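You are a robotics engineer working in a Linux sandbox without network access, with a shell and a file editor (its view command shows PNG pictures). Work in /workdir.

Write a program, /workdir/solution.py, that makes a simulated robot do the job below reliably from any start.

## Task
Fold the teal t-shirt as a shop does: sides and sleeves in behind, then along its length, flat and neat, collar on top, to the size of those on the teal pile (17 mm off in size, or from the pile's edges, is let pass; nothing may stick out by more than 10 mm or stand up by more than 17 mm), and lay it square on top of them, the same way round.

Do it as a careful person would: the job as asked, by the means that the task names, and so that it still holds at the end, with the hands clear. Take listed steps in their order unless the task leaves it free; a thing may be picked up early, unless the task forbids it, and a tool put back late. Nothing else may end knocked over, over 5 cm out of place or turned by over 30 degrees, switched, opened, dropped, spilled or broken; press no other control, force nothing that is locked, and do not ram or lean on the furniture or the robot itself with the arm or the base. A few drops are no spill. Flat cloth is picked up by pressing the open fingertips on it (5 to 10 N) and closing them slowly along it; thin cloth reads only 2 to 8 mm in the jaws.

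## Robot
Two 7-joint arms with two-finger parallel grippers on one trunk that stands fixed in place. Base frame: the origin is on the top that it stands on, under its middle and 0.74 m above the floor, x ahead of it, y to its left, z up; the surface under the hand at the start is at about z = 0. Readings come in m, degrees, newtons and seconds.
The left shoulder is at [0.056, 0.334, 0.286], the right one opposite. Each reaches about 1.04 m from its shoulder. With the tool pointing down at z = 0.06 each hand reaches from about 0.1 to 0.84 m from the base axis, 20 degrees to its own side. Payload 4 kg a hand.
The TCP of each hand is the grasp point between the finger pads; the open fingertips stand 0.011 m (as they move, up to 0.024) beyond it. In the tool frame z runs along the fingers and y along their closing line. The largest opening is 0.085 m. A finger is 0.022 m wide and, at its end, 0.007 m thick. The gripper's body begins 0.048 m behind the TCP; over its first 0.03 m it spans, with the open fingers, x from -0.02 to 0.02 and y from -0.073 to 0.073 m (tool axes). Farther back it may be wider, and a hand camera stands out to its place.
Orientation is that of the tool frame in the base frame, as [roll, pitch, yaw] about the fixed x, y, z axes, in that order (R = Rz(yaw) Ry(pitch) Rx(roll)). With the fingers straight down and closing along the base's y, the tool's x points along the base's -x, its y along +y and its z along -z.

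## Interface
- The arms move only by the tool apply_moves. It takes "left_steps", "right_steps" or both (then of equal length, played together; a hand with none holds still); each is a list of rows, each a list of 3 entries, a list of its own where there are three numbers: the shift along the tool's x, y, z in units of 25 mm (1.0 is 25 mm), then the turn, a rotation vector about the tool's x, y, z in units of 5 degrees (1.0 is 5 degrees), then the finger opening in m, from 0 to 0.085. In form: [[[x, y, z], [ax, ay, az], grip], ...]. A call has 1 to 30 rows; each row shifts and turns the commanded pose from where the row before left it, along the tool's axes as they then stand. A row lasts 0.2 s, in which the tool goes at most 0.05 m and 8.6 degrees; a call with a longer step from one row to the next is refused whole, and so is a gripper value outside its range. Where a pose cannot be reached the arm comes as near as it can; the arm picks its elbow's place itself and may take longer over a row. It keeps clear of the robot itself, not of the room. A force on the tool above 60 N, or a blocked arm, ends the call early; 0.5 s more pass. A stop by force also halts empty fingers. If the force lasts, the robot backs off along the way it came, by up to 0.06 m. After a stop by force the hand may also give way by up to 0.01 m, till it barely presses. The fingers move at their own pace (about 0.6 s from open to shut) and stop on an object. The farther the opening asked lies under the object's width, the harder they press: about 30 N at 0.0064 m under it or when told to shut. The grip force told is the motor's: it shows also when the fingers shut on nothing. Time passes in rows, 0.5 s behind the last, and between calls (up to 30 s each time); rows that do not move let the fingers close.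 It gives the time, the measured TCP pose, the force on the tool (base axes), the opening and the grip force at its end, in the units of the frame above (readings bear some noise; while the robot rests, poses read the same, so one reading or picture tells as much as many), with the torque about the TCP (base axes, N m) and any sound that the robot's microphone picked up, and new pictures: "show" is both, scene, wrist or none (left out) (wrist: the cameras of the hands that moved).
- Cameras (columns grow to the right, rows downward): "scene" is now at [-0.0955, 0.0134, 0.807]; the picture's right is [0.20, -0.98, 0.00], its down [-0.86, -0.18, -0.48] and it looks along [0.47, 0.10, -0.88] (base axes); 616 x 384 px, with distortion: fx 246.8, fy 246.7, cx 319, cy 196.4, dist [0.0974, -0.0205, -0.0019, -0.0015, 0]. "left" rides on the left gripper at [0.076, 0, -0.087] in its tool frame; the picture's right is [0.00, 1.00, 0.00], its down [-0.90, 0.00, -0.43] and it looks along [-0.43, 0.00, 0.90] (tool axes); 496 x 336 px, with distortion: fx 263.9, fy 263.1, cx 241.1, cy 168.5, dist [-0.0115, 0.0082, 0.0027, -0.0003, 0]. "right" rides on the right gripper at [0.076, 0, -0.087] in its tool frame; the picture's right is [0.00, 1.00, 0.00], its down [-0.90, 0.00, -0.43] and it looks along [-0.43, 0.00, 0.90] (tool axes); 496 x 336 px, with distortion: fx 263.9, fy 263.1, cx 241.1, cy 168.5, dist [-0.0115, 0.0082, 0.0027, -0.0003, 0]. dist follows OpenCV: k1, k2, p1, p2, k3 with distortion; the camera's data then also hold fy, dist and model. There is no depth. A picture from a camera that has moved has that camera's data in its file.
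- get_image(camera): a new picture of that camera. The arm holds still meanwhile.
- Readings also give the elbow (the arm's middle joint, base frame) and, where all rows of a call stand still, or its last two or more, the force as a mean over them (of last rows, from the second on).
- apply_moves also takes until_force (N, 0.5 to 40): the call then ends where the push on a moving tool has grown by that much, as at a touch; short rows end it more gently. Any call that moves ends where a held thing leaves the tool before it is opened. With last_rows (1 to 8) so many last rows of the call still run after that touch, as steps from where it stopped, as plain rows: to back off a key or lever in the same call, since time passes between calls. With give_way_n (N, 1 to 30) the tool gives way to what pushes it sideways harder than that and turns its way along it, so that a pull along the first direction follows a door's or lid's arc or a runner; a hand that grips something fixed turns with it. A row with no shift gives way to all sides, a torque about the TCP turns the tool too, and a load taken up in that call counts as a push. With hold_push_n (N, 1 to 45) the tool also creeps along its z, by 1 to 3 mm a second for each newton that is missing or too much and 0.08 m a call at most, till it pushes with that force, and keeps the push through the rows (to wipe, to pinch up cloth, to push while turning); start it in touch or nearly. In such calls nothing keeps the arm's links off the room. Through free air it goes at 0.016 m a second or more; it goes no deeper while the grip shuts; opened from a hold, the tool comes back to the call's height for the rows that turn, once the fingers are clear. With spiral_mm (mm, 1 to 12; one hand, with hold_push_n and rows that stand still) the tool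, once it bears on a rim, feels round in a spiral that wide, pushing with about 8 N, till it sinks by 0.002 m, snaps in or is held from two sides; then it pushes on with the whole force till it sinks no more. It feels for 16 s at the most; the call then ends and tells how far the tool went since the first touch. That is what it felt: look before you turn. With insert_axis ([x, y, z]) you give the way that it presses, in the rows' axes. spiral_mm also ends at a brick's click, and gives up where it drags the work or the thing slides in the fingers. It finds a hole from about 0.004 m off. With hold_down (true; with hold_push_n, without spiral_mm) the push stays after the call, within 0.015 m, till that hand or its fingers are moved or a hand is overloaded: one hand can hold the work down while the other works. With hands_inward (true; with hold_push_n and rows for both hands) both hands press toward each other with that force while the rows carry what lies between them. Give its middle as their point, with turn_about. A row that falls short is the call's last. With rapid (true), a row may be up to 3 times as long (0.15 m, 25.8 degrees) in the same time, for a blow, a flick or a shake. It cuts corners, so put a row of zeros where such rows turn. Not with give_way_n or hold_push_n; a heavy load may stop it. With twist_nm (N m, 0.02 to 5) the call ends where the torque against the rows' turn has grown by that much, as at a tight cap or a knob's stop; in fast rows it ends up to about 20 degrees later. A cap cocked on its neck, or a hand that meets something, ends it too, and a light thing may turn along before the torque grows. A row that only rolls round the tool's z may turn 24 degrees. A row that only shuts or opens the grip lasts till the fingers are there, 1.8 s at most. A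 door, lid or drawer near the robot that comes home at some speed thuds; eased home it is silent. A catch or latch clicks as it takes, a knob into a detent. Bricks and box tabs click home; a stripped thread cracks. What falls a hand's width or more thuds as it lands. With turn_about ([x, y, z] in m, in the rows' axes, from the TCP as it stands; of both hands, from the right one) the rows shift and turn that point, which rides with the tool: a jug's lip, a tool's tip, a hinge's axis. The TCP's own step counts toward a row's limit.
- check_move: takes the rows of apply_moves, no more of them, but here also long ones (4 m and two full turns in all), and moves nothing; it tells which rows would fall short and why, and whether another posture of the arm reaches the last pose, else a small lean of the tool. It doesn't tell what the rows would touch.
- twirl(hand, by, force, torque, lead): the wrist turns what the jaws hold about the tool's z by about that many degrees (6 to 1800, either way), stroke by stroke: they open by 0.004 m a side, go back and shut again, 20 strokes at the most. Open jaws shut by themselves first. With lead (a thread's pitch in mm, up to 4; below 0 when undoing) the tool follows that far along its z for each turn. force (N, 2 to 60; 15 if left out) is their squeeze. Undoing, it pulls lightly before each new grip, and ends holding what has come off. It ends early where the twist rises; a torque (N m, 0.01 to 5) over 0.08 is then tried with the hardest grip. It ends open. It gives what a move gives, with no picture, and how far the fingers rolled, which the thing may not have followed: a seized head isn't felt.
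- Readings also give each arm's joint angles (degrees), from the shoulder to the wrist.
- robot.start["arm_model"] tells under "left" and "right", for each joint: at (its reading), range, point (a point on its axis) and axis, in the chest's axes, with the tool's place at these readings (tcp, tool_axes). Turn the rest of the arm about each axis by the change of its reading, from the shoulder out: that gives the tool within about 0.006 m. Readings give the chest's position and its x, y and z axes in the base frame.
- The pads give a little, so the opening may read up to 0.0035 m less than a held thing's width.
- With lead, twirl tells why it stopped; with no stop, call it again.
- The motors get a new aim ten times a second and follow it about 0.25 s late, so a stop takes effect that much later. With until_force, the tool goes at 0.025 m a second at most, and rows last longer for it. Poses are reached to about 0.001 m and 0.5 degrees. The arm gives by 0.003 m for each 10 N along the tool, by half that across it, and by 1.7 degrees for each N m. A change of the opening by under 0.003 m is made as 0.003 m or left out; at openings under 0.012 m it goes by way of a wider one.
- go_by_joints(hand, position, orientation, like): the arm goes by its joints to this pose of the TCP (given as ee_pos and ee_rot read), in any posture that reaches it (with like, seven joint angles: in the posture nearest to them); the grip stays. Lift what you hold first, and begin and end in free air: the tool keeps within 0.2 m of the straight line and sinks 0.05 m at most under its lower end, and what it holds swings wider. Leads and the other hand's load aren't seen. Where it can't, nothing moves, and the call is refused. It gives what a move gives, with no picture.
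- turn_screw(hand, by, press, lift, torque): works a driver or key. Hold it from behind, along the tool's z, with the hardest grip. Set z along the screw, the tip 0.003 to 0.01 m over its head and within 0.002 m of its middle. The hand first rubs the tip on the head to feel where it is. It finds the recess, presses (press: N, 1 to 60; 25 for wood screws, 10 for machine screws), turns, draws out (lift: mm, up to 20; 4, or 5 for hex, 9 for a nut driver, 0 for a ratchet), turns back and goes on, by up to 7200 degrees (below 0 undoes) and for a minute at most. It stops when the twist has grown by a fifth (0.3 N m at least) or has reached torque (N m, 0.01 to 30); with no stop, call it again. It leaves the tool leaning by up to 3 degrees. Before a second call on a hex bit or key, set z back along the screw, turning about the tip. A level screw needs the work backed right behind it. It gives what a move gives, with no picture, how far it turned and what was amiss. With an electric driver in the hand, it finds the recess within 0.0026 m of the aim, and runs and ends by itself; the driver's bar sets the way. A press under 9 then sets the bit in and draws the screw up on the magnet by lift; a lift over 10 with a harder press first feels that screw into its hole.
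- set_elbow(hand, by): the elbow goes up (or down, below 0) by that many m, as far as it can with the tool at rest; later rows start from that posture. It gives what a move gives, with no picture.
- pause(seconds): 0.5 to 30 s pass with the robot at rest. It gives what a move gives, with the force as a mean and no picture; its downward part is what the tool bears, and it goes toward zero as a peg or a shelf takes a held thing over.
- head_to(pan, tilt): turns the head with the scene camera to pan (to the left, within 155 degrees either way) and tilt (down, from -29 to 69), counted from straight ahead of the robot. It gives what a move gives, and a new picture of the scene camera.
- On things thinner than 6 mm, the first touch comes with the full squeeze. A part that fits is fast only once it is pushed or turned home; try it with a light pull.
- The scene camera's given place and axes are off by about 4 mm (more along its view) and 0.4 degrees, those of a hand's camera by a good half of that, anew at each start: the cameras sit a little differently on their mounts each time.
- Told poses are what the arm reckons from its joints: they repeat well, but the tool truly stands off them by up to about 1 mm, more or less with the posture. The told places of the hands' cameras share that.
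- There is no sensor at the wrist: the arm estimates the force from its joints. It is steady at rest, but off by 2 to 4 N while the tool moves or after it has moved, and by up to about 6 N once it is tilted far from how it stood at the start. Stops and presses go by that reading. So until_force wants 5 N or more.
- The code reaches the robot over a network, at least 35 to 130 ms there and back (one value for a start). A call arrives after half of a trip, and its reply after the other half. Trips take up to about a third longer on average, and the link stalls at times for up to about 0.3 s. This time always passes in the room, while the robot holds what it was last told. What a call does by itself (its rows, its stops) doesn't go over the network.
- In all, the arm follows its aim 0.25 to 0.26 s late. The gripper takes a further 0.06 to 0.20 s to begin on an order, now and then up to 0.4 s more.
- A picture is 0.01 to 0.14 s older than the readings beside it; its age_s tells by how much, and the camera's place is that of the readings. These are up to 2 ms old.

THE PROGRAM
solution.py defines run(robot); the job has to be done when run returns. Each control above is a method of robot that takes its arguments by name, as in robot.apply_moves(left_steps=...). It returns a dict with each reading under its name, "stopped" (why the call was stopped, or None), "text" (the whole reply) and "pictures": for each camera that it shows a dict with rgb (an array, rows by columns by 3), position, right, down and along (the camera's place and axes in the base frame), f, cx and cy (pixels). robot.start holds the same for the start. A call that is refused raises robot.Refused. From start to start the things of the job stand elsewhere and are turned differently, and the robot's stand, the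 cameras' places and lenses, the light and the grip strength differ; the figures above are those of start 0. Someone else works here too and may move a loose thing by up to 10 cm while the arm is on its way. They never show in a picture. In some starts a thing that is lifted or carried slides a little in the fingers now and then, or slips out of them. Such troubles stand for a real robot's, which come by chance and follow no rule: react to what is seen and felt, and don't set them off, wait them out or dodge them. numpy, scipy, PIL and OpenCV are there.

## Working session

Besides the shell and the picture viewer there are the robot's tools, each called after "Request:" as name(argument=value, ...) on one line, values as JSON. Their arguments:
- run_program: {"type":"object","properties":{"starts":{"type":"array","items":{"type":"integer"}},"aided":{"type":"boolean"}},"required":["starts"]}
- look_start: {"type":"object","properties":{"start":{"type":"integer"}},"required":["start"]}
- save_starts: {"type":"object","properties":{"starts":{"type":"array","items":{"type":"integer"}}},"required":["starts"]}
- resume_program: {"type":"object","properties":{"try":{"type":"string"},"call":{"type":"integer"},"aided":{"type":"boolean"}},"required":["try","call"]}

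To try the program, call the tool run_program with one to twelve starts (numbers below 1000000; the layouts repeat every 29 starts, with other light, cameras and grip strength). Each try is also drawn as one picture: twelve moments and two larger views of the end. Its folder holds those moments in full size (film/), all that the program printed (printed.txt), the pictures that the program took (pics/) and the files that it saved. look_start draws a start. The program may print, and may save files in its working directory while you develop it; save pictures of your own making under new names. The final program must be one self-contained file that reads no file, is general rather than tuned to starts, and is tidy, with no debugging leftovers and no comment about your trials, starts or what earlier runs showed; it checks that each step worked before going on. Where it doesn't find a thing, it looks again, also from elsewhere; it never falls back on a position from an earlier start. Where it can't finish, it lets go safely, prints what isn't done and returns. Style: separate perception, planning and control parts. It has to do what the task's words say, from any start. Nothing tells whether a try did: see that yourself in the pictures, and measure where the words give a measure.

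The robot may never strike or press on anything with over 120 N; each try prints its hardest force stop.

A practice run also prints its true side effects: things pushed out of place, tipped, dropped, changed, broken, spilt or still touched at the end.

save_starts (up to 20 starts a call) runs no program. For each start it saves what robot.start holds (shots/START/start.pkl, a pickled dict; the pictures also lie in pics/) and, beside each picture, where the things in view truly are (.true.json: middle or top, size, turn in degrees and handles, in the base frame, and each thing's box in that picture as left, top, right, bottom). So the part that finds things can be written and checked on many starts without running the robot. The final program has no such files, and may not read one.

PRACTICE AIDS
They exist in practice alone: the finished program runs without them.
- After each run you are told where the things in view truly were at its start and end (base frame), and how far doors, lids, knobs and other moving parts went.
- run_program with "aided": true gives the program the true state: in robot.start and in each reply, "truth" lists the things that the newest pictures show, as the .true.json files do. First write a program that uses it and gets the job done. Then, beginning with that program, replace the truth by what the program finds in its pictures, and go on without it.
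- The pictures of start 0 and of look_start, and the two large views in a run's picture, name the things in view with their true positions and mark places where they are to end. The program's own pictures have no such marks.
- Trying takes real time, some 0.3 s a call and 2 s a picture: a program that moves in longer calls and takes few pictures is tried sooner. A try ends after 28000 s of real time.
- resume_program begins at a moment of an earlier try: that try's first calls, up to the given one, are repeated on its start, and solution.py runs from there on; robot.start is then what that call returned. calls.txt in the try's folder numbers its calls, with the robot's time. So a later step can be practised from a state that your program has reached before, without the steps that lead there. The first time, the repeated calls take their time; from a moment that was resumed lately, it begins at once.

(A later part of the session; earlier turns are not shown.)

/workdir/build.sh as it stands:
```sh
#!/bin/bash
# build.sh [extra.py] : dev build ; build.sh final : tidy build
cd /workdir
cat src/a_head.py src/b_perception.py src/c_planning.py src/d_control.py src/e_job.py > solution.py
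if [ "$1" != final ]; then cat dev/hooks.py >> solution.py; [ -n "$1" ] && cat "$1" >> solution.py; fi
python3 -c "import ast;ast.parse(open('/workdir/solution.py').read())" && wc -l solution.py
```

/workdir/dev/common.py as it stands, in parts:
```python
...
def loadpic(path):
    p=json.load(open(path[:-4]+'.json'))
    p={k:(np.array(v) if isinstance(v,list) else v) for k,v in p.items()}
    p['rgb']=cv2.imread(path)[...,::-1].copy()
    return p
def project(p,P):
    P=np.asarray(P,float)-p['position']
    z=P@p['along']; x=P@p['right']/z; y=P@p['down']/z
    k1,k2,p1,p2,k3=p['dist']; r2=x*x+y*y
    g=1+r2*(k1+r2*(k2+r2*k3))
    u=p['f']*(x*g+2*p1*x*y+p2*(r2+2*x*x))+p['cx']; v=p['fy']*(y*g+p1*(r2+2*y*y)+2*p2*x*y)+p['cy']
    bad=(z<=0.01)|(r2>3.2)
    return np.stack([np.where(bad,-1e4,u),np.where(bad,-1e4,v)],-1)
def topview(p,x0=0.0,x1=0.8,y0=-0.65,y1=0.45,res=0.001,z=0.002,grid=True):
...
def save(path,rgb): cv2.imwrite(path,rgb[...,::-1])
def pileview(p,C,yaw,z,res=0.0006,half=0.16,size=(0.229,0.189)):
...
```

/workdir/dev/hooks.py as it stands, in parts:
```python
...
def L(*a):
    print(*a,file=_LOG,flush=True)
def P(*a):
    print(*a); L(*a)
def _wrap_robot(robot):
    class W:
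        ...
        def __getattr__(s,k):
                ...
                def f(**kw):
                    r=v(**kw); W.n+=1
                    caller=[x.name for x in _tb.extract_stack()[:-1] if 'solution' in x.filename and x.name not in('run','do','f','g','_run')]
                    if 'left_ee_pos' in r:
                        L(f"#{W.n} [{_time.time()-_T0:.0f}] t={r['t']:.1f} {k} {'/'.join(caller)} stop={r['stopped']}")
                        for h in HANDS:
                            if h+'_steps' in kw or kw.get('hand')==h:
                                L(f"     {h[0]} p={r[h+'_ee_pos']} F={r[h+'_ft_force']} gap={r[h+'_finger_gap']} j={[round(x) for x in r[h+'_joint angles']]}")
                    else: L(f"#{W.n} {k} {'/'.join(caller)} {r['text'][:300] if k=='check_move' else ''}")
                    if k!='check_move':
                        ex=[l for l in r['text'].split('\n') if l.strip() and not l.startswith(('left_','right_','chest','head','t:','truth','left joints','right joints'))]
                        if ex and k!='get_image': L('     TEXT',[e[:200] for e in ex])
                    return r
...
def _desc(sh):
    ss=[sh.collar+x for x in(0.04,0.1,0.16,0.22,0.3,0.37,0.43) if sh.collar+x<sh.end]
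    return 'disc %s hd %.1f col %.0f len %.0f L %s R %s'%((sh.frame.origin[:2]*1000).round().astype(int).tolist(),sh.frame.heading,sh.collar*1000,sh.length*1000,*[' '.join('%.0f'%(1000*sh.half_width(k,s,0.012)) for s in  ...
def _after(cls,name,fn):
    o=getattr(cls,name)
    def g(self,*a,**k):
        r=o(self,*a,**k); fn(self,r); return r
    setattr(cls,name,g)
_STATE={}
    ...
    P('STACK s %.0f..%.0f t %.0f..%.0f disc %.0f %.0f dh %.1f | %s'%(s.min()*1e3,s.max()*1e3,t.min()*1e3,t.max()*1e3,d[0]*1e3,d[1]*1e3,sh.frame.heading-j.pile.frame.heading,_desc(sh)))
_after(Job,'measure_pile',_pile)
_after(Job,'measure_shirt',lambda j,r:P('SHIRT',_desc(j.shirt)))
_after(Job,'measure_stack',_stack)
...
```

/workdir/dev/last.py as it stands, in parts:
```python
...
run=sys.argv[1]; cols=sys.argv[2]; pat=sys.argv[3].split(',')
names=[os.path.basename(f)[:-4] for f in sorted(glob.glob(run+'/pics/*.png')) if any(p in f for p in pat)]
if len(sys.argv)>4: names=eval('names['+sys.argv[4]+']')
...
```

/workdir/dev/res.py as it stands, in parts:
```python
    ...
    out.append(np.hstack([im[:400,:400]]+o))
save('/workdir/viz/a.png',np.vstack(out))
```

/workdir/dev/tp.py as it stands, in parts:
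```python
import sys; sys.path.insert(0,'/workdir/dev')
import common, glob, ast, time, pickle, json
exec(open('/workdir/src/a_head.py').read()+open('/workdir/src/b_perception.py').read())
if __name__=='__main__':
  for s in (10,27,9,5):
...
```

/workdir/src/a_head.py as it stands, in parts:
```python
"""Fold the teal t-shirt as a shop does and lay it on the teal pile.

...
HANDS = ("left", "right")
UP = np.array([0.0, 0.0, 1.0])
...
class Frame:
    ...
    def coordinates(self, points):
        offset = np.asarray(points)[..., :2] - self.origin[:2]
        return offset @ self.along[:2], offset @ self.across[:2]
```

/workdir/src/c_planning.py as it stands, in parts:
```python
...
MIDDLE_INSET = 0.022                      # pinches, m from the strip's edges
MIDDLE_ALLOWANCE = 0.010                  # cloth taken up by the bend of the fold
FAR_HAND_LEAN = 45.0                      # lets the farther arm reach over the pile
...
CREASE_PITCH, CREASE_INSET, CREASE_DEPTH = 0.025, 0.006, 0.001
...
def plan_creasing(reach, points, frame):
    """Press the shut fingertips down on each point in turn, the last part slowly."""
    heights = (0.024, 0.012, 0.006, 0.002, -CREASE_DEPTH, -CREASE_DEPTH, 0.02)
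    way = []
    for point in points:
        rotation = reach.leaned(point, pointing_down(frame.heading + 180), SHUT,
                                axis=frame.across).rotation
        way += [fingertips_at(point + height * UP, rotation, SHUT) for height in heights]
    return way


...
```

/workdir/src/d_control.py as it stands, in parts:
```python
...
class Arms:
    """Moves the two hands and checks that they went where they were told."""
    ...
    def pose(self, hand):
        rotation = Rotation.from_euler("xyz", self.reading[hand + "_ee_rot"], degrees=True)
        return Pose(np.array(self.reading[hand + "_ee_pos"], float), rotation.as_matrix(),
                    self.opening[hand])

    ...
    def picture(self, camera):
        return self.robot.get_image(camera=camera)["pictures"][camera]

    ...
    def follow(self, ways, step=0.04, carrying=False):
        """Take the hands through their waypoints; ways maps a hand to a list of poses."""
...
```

```bash
cd /workdir; cat > dev/stages.py <<'E'
import sys; sys.path.insert(0,'/workdir/dev')
from common import *
import glob,re,ast
def truth_pile(run):
    st=pickle.load(open(run+'/state.pkl','rb')); l=st['layout']
    th=json.load(open(f'/workdir/shots/{l}/pics/000_scene.true.json'))['things']
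    return max([x for x in th if x['name'].startswith('folded')],key=lambda x:x['centre'][2]),[x for x in th if x['name']=='teal t-shirt'][0]
if __name__=='__main__':
  rows=[]
  for run in sorted(glob.glob(f'/workdir/runs/{sys.argv[1]}_*'),key=lambda r:int(r.split('start')[-1])):
    if len(sys.argv)>2 and run.split('start')[-1] not in sys.argv[2:]: continue
    pl,sh=truth_pile(run)
    fs=[f for f in sorted(glob.glob(run+'/pics/*.png')) if not os.path.basename(f).startswith('000') and 'scene' not in f]
    r=[]
    for f in fs[3:]:
        p=loadpic(f); c=sh['centre']
        if p['position'][1]<pl['centre'][1]+0.12: im=cv2.resize(pileview(p,pl['centre'],pl['yaw'],0.058),(330,330),interpolation=cv2.INTER_AREA)
        else: im=topview(p,c[0]-0.25,c[0]+0.28,c[1]-0.17,c[1]+0.17,res=0.53/330,grid=False)[:330]
        r.append(im)
    r=np.hstack(r) if r else np.zeros((330,10,3),np.uint8); r=r.copy(); cv2.putText(r,run.split('/')[-1],(3,14),0,0.5,(255,255,0),1); rows.append(r)
  if len(rows)>3:
    W=max(r.shape[1] for r in rows); rows=[np.pad(r,((0,0),(0,W-r.shape[1]),(0,0))) for r in rows]
    if len(rows)%2: rows.append(rows[0]*0)
    rows=[np.hstack(rows[i:i+2]) for i in range(0,len(rows),2)]
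  W=max(r.shape[1] for r in rows)
  save('/workdir/viz/a.png',np.vstack([np.pad(r,((0,0),(0,W-r.shape[1]),(0,0))) for r in rows]))
E
python3 dev/stages.py 019
```

```text
(no output)
```

View /workdir/viz/a.png

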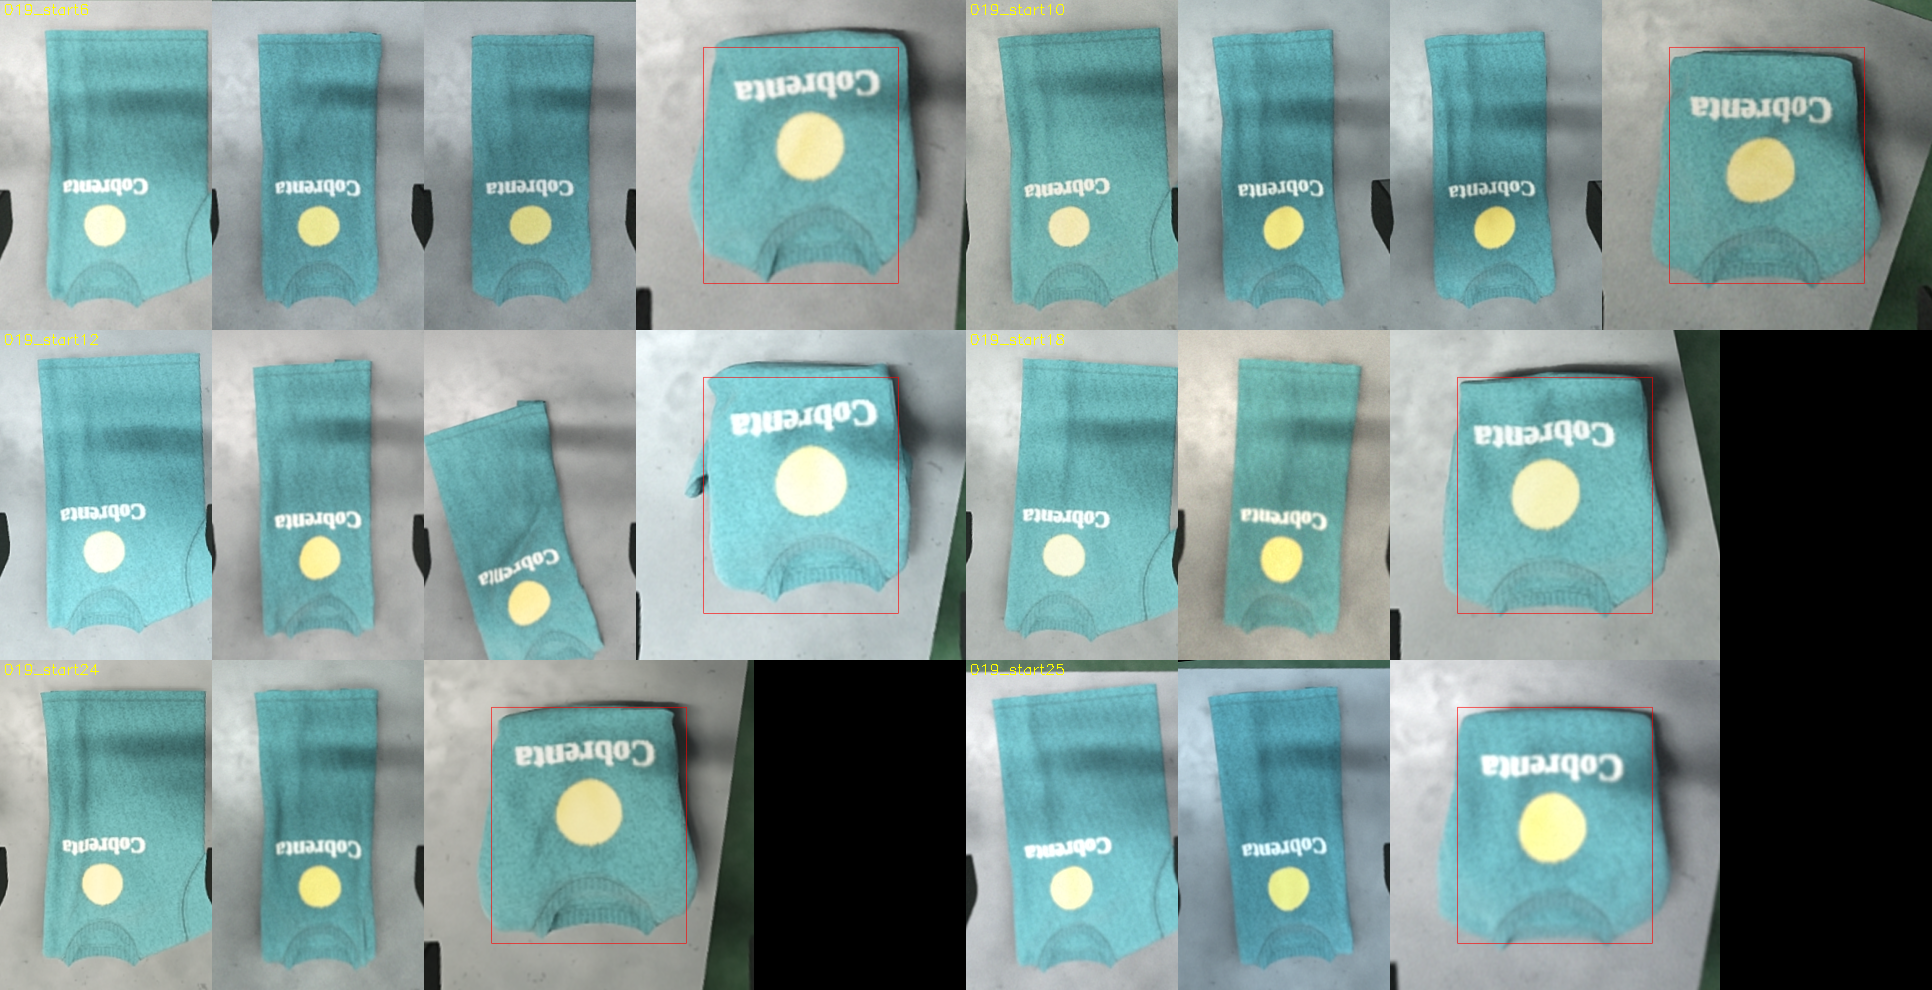

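```bash
cd /workdir; tail -14 runs/019_start6/calls.txt; tail -32 runs/019_start6/log.txt | cut -c1-200; grep -A2 crease runs/019_start12/log.txt | cut -c1-150; ls runs/019_start6/film
```

```text
38 118.4 s apply_moves
39 121.5 s apply_moves
40 124.1 s apply_moves
41 124.2 s get_image
42 127.0 s apply_moves
43 130.9 s apply_moves
44 133.1 s apply_moves
45 141.5 s apply_moves
46 147.8 s apply_moves
47 152.8 s apply_moves
48 155.4 s apply_moves
49 159.2 s apply_moves
50 162.2 s apply_moves
51 162.3 s get_image
     l p=[0.42, 0.3316, 0.2594] F=[0.7, -0.4, 1.4] gap=0.0851 j=[-55, 36, -87, 102, 37, 78, -40]
     r p=[0.4211, -0.3295, 0.2596] F=[-1.2, 0.8, 0.9] gap=0.0849 j=[-54, 35, -86, 102, 36, 77, -39]
#40 [441] t=124.1 apply_moves look_again/measure_shirt/view_from/follow stop=None
     l p=[0.485, 0.0157, 0.3195] F=[0.6, 0.1, 1.6] gap=0.0851 j=[7, 39, -67, 72, 44, 87, -68]
#41 get_image look_again/measure_shirt/view_from/picture 
SHIRT disc [305, 17] hd -1.0 col -128 len 430 L 91 94 93 93 96 98 86 R 98 96 91 92 90 94 87
#42 [444] t=127.0 apply_moves follow stop=None
     l p=[0.4202, 0.3292, 0.2595] F=[0.1, -1.1, 1.3] gap=0.0851 j=[-56, 36, -88, 103, 37, 77, -40]
#43 [447] t=130.9 apply_moves fold_onto_pile/drape/follow stop=None
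     l p=[0.4137, 0.104, 0.1218] F=[0.5, 1.1, 0.9] gap=0.0504 j=[-44, 82, -92, 122, 69, 45, 19]
     r p=[0.4088, -0.0542, 0.1212] F=[-0.2, 0.6, 0.7] gap=0.0499 j=[13, 37, -39, 102, 30, 51, -156]
#44 [456] t=133.1 apply_moves fold_onto_pile/drape/follow stop=None
     l p=[0.4128, 0.1011, 0.0267] F=[1.0, 2.1, 3.0] gap=0.0504 j=[-44, 92, -80, 122, 84, 39, 19]
     r p=[0.4098, -0.0545, 0.0255] F=[-1.0, 1.2, 3.8] gap=0.0499 j=[20, 45, -26, 106, 31, 36, -156]
#45 [523] t=141.5 apply_moves fold_onto_pile/drape/pinch stop=None
     l p=[0.4137, 0.0989, 0.0282] F=[0.5, 1.7, 8.1] gap=0.006 j=[-43, 92, -80, 122, 84, 39, 18]
     r p=[0.4099, -0.0544, 0.0286] F=[-0.9, 0.4, 6.9] gap=0.008 j=[20, 45, -26, 106, 30, 37, -156]
#46 [593] t=147.8 apply_moves fold_onto_pile/drape/follow stop=None
     l p=[0.2565, -0.2975, 0.3053] F=[0.6, 1.4, 1.6] gap=0.0044 j=[26, 43, -71, 92, 63, 34, -30]
     r p=[0.2645, -0.454, 0.3079] F=[-1.7, 0.4, -0.1] gap=0.0076 j=[-34, -9, -2, 114, 0, 74, -55]
#47 [644] t=152.8 apply_moves fold_onto_pile/drape/follow stop=None
     l p=[0.4797, -0.2829, 0.083] F=[0.5, 0.7, 1.1] gap=0.0044 j=[13, 87, -83, 65, 55, 43, 14]
     r p=[0.493, -0.4409, 0.0834] F=[-0.7, 0.3, -0.5] gap=0.0071 j=[-14, 47, -6, 83, 10, 70, -81]
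#48 [655] t=155.4 apply_moves fold_onto_pile/drape/follow stop=None
     l p=[0.5049, -0.2823, 0.2244] F=[0.6, 0.6, 0.2] gap=0.0304 j=[14, 69, -80, 69, 61, 44, 8]
     r p=[0.5153, -0.4399, 0.2233] F=[-1.0, 0.3, -0.2] gap=0.0304 j=[-20, 26, -10, 88, 5, 66, -76]
#49 [658] t=159.2 apply_moves fold_onto_pile/follow stop=None
     l p=[0.4181, 0.3303, 0.2627] F=[1.1, -2.0, 1.0] gap=0.0851 j=[-53, 50, -102, 103, 48, 91, 35]
#50 [659] t=162.2 apply_moves measure_stack/view_from/follow stop=None
     r p=[0.44, -0.3737, 0.3331] F=[-0.6, -1.0, 0.7] gap=0.0849 j=[-32, 12, -31, 90, 6, 80, 4]
#51 get_image measure_stack/view_from/picture 
STACK s -118..127 t -113..112 disc 13 -5 dh -3.3 | disc [400, -382] hd 0.6 col -132 len 246 L 104 113 103 97 R 100 109 99 92
#33 [219] t=87.8 apply_moves crease_sides/follow stop=None
     l p=[0.6003, 0.0964, 0.1465] F=[-0.5, 1.0, 0.4] gap=0.0 j=[1, 56, -52, 66, 42, 76, -51]
     r p=[0.6062, -0.0737, 0.1493] F=[0.3, 0.5, -0.4] gap=0.0 j=[4, 57, -53, 62, 43, 78, -48]
#34 [263] t=95.2 apply_moves crease_sides/follow stop=None
     l p=[0.5238, 0.0956, 0.0444] F=[0.5, 1.0, -1.7] gap=0.0 j=[0, 57, -49, 89, 49, 58, -66]
     r p=[0.5288, -0.0748, 0.0432] F=[0.5, 0.9, 0.1] gap=0.0 j=[2, 59, -50, 86, 49, 59, -63]
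#35 [314] t=101.9 apply_moves crease_sides/follow stop=None
     l p=[0.3949, 0.0886, 0.0363] F=[1.1, 0.1, 0.3] gap=0.0 j=[5, 48, -47, 111, 52, 44, -85]
     r p=[0.3995, -0.0741, 0.0353] F=[0.1, -0.2, 0.5] gap=0.0 j=[6, 50, -48, 109, 52, 46, -82]
#36 [363] t=108.4 apply_moves crease_sides/follow stop=None
     l p=[0.2926, 0.0866, 0.0296] F=[0.7, 0.9, 6.1] gap=0.0 j=[16, 43, -42, 126, 56, 34, -104]
     r p=[0.2977, -0.0752, 0.0274] F=[-0.1, -1.2, 10.8] gap=0.0 j=[16, 45, -45, 124, 58, 36, -101]
#37 [406] t=113.8 apply_moves crease_sides/follow stop=None
     l p=[0.215, 0.0847, 0.0452] F=[0.3, -0.3, -0.7] gap=0.0 j=[26, 37, -43, 134, 56, 30, -117]
     r p=[0.2211, -0.0782, 0.0429] F=[0.4, 0.5, 0.0] gap=0.0 j=[25, 38, -45, 132, 58, 31, -114]
#38 [414] t=116.7 apply_moves crease_sides/follow stop=None
     l p=[0.4221, 0.3304, 0.2582] F=[0.8, 0.0, -1.1] gap=0.0852 j=[-54, 35, -85, 102, 35, 77, -39]
     r p=[0.4197, -0.33, 0.2602] F=[0.4, 1.2, 1.0] gap=0.0852 j=[-55, 35, -86, 103, 36, 78, -40]
00_0s.png
01_20s.png
02_35s.png
03_47s.png
04_57s.png
05_70s.png
06_87s.png
07_104s.png
08_118s.png
09_131s.png
10_153s.png
11_162s.png
```

```bash
cd /workdir; cat > dev/x.py <<'E'
def run(robot):
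    robot=_wrap_robot(robot); a=Arms(robot); a.opening={h:0.0 for h in HANDS}
    p0={h:a.pose(h) for h in HANDS}
    robot.head_to(pan=0,tilt=55)
    for z in (0.08,0.16,0.22,0.27):
        a.follow({h:[p._replace(position=p.position+z*UP)] for h,p in p0.items()},step=0.03)
        for c in ('scene','left','right'): a.picture(c)
E
./build.sh dev/x.py
```

```text
715 solution.py
```

Request:
resume_program(try="019_start6", call=45)

```text
start 6: the program ran to its end; ended at 149 s after 17 calls; force stops 0; side effects: wash tee is still touched; picture: runs/020_start6/film.png
truly, at the start (base frame, m): teal t-shirt middle [0.384, 0.017, 0.002], its own corners (two of the hem, then the upper outer ends) [[0.615, -0.15, 0.002], [0.616, 0.183, 0.002], [0.27, 0.269, 0.003], [0.269, -0.235, 0.003]], the middle of its top edge [0.181, 0.017, 0.002], 100% lying open; folded teal t-shirt middle [0.383, -0.374, 0.031], turned 94.0 degrees; dye lot cards box middle [0.565, 0.385, 0.03], turned -90.0 degrees; folded teal t-shirt middle [0.371, -0.38, 0.01], turned 91.0 degrees; purple shade leaf middle [0.386, 0.495, 0.016], turned -91.0 degrees; orange shade leaf middle [0.312, 0.495, 0.016], turned -89.0 degrees; leaf rest middle [0.275, 0.495, 0.007], turned -90.0 degrees; blue shade leaf middle [0.238, 0.495, 0.016], turned -93.0 degrees
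truly, at the end (base frame, m): teal t-shirt middle [0.411, 0.016, 0.185], its own corners (two of the hem, then the upper outer ends) [[0.408, -0.098, 0.085], [0.432, 0.07, 0.094], [0.415, 0.028, 0.101], [0.408, 0.02, 0.123]], the middle of its top edge [0.384, 0.012, 0.068], 12% lying open; folded teal t-shirt middle [0.383, -0.374, 0.031], turned 94.0 degrees; dye lot cards box middle [0.565, 0.385, 0.03], turned -90.0 degrees; folded teal t-shirt middle [0.371, -0.38, 0.01], turned 91.0 degrees
```

```bash
cd /workdir; python3 - <<'E'
import glob,cv2,numpy as np
fs=sorted(glob.glob('runs/020_start6/pics/*.png'))[-12:]
print(fs)
rows=[]
for i in range(4):
    sc=cv2.imread(fs[3*i])[110:290,230:410]; sc=cv2.resize(sc,(336,336),interpolation=cv2.INTER_CUBIC)
    rows.append(np.hstack([sc,cv2.imread(fs[3*i+1]),cv2.imread(fs[3*i+2])]))
cv2.imwrite('viz/a.png',np.vstack(rows))
E
```

```text
['runs/020_start6/pics/069_scene.png', 'runs/020_start6/pics/070_left.png', 'runs/020_start6/pics/071_right.png', 'runs/020_start6/pics/073_scene.png', 'runs/020_start6/pics/074_left.png', 'runs/020_start6/pics/075_right.png', 'runs/020_start6/pics/077_scene.png', 'runs/020_start6/pics/078_left.png', 'runs/020_start6/pics/079_right.png', 'runs/020_start6/pics/081_scene.png', 'runs/020_start6/pics/082_left.png', 'runs/020_start6/pics/083_right.png']
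```

View /workdir/viz/a.png

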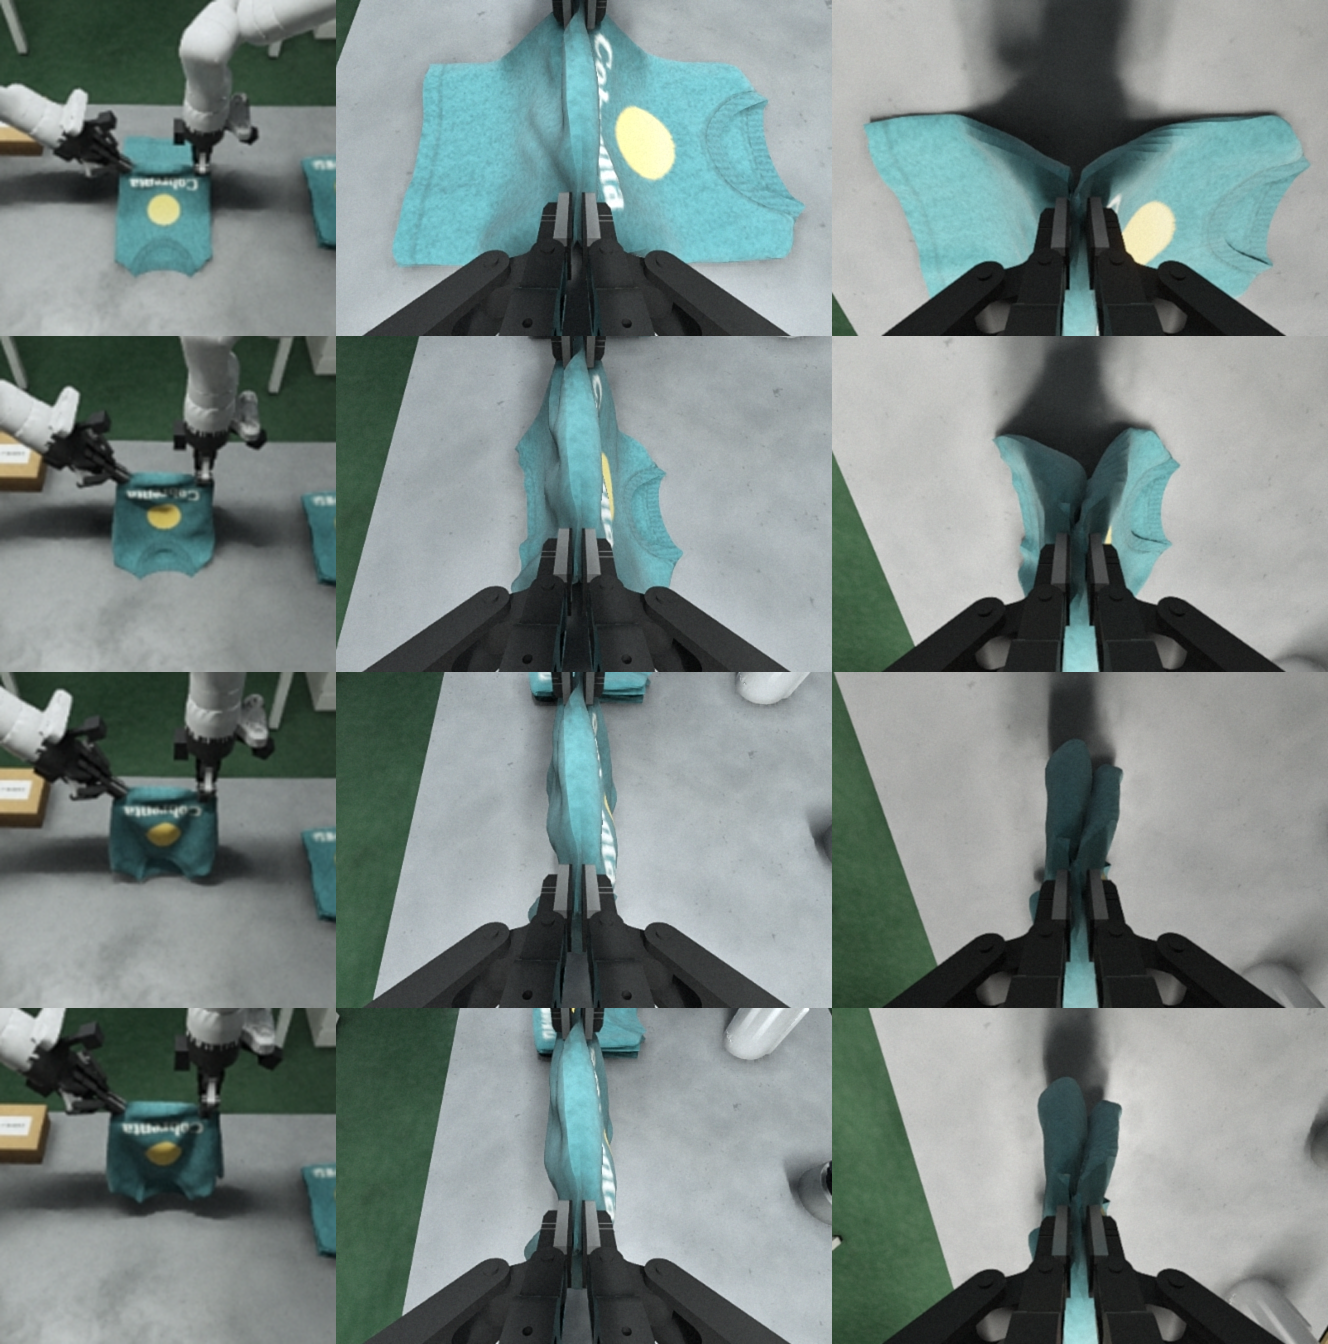

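```bash
cd /workdir; python3 - <<'E'
p='src/c_planning.py'; s=open(p).read()
s=s.replace("heights = (0.024, 0.012, 0.006, 0.002, -CREASE_DEPTH, -CREASE_DEPTH, 0.02)","heights = (0.034, 0.012, 0.006, 0.002, -CREASE_DEPTH, -CREASE_DEPTH, 0.034)")
s=s.replace("MIDDLE_ALLOWANCE = 0.010 ","MIDDLE_ALLOWANCE = 0.003 ")
open(p,'w').write(s)
p='dev/hooks.py'; s=open(p).read()
s=s.replace("""                    if k!='check_move':
""","""                    for t in r.get('truth') or []:
                        if isinstance(t,dict) and t.get('name')=='teal t-shirt' and r.get('pictures'): _STATE['truth']=t; L('     TRUE',t)
                    if k!='check_move':
""")
s=s.replace("""_after(Job,'measure_pile',_pile)""","""    t=_STATE.get('truth')
    if t:
        s_,t_=j.pile.frame.coordinates(t['own_corners']); P('  top %.0f corners'%(t['top_z']*1e3),[(int(a*1e3),int(b*1e3)) for a,b in zip(s_,t_)])
_after(Job,'measure_pile',_pile)""")
s=s.replace("lambda j,r:P('SHIRT',_desc(j.shirt))","lambda j,r:L('SHIRT',_desc(j.shirt),'top',_STATE.get('truth',{}).get('top_z'))")
open(p,'w').write(s)
E
cat > dev/x.py <<'E'
def _VARY(l):
    i=[6,10,12,25,18,24,1,2,3,11,17,21].index(l)
    return {'MIDDLE_INSET':(0.038,0.048,0.058)[i%3],'MIDDLE_OPENING':(0.06,0.08)[i//3%2],'MIDDLE_PUSH':8,'CREASE':i>=6}
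E
./build.sh dev/x.py
```

```text
716 solution.py
```

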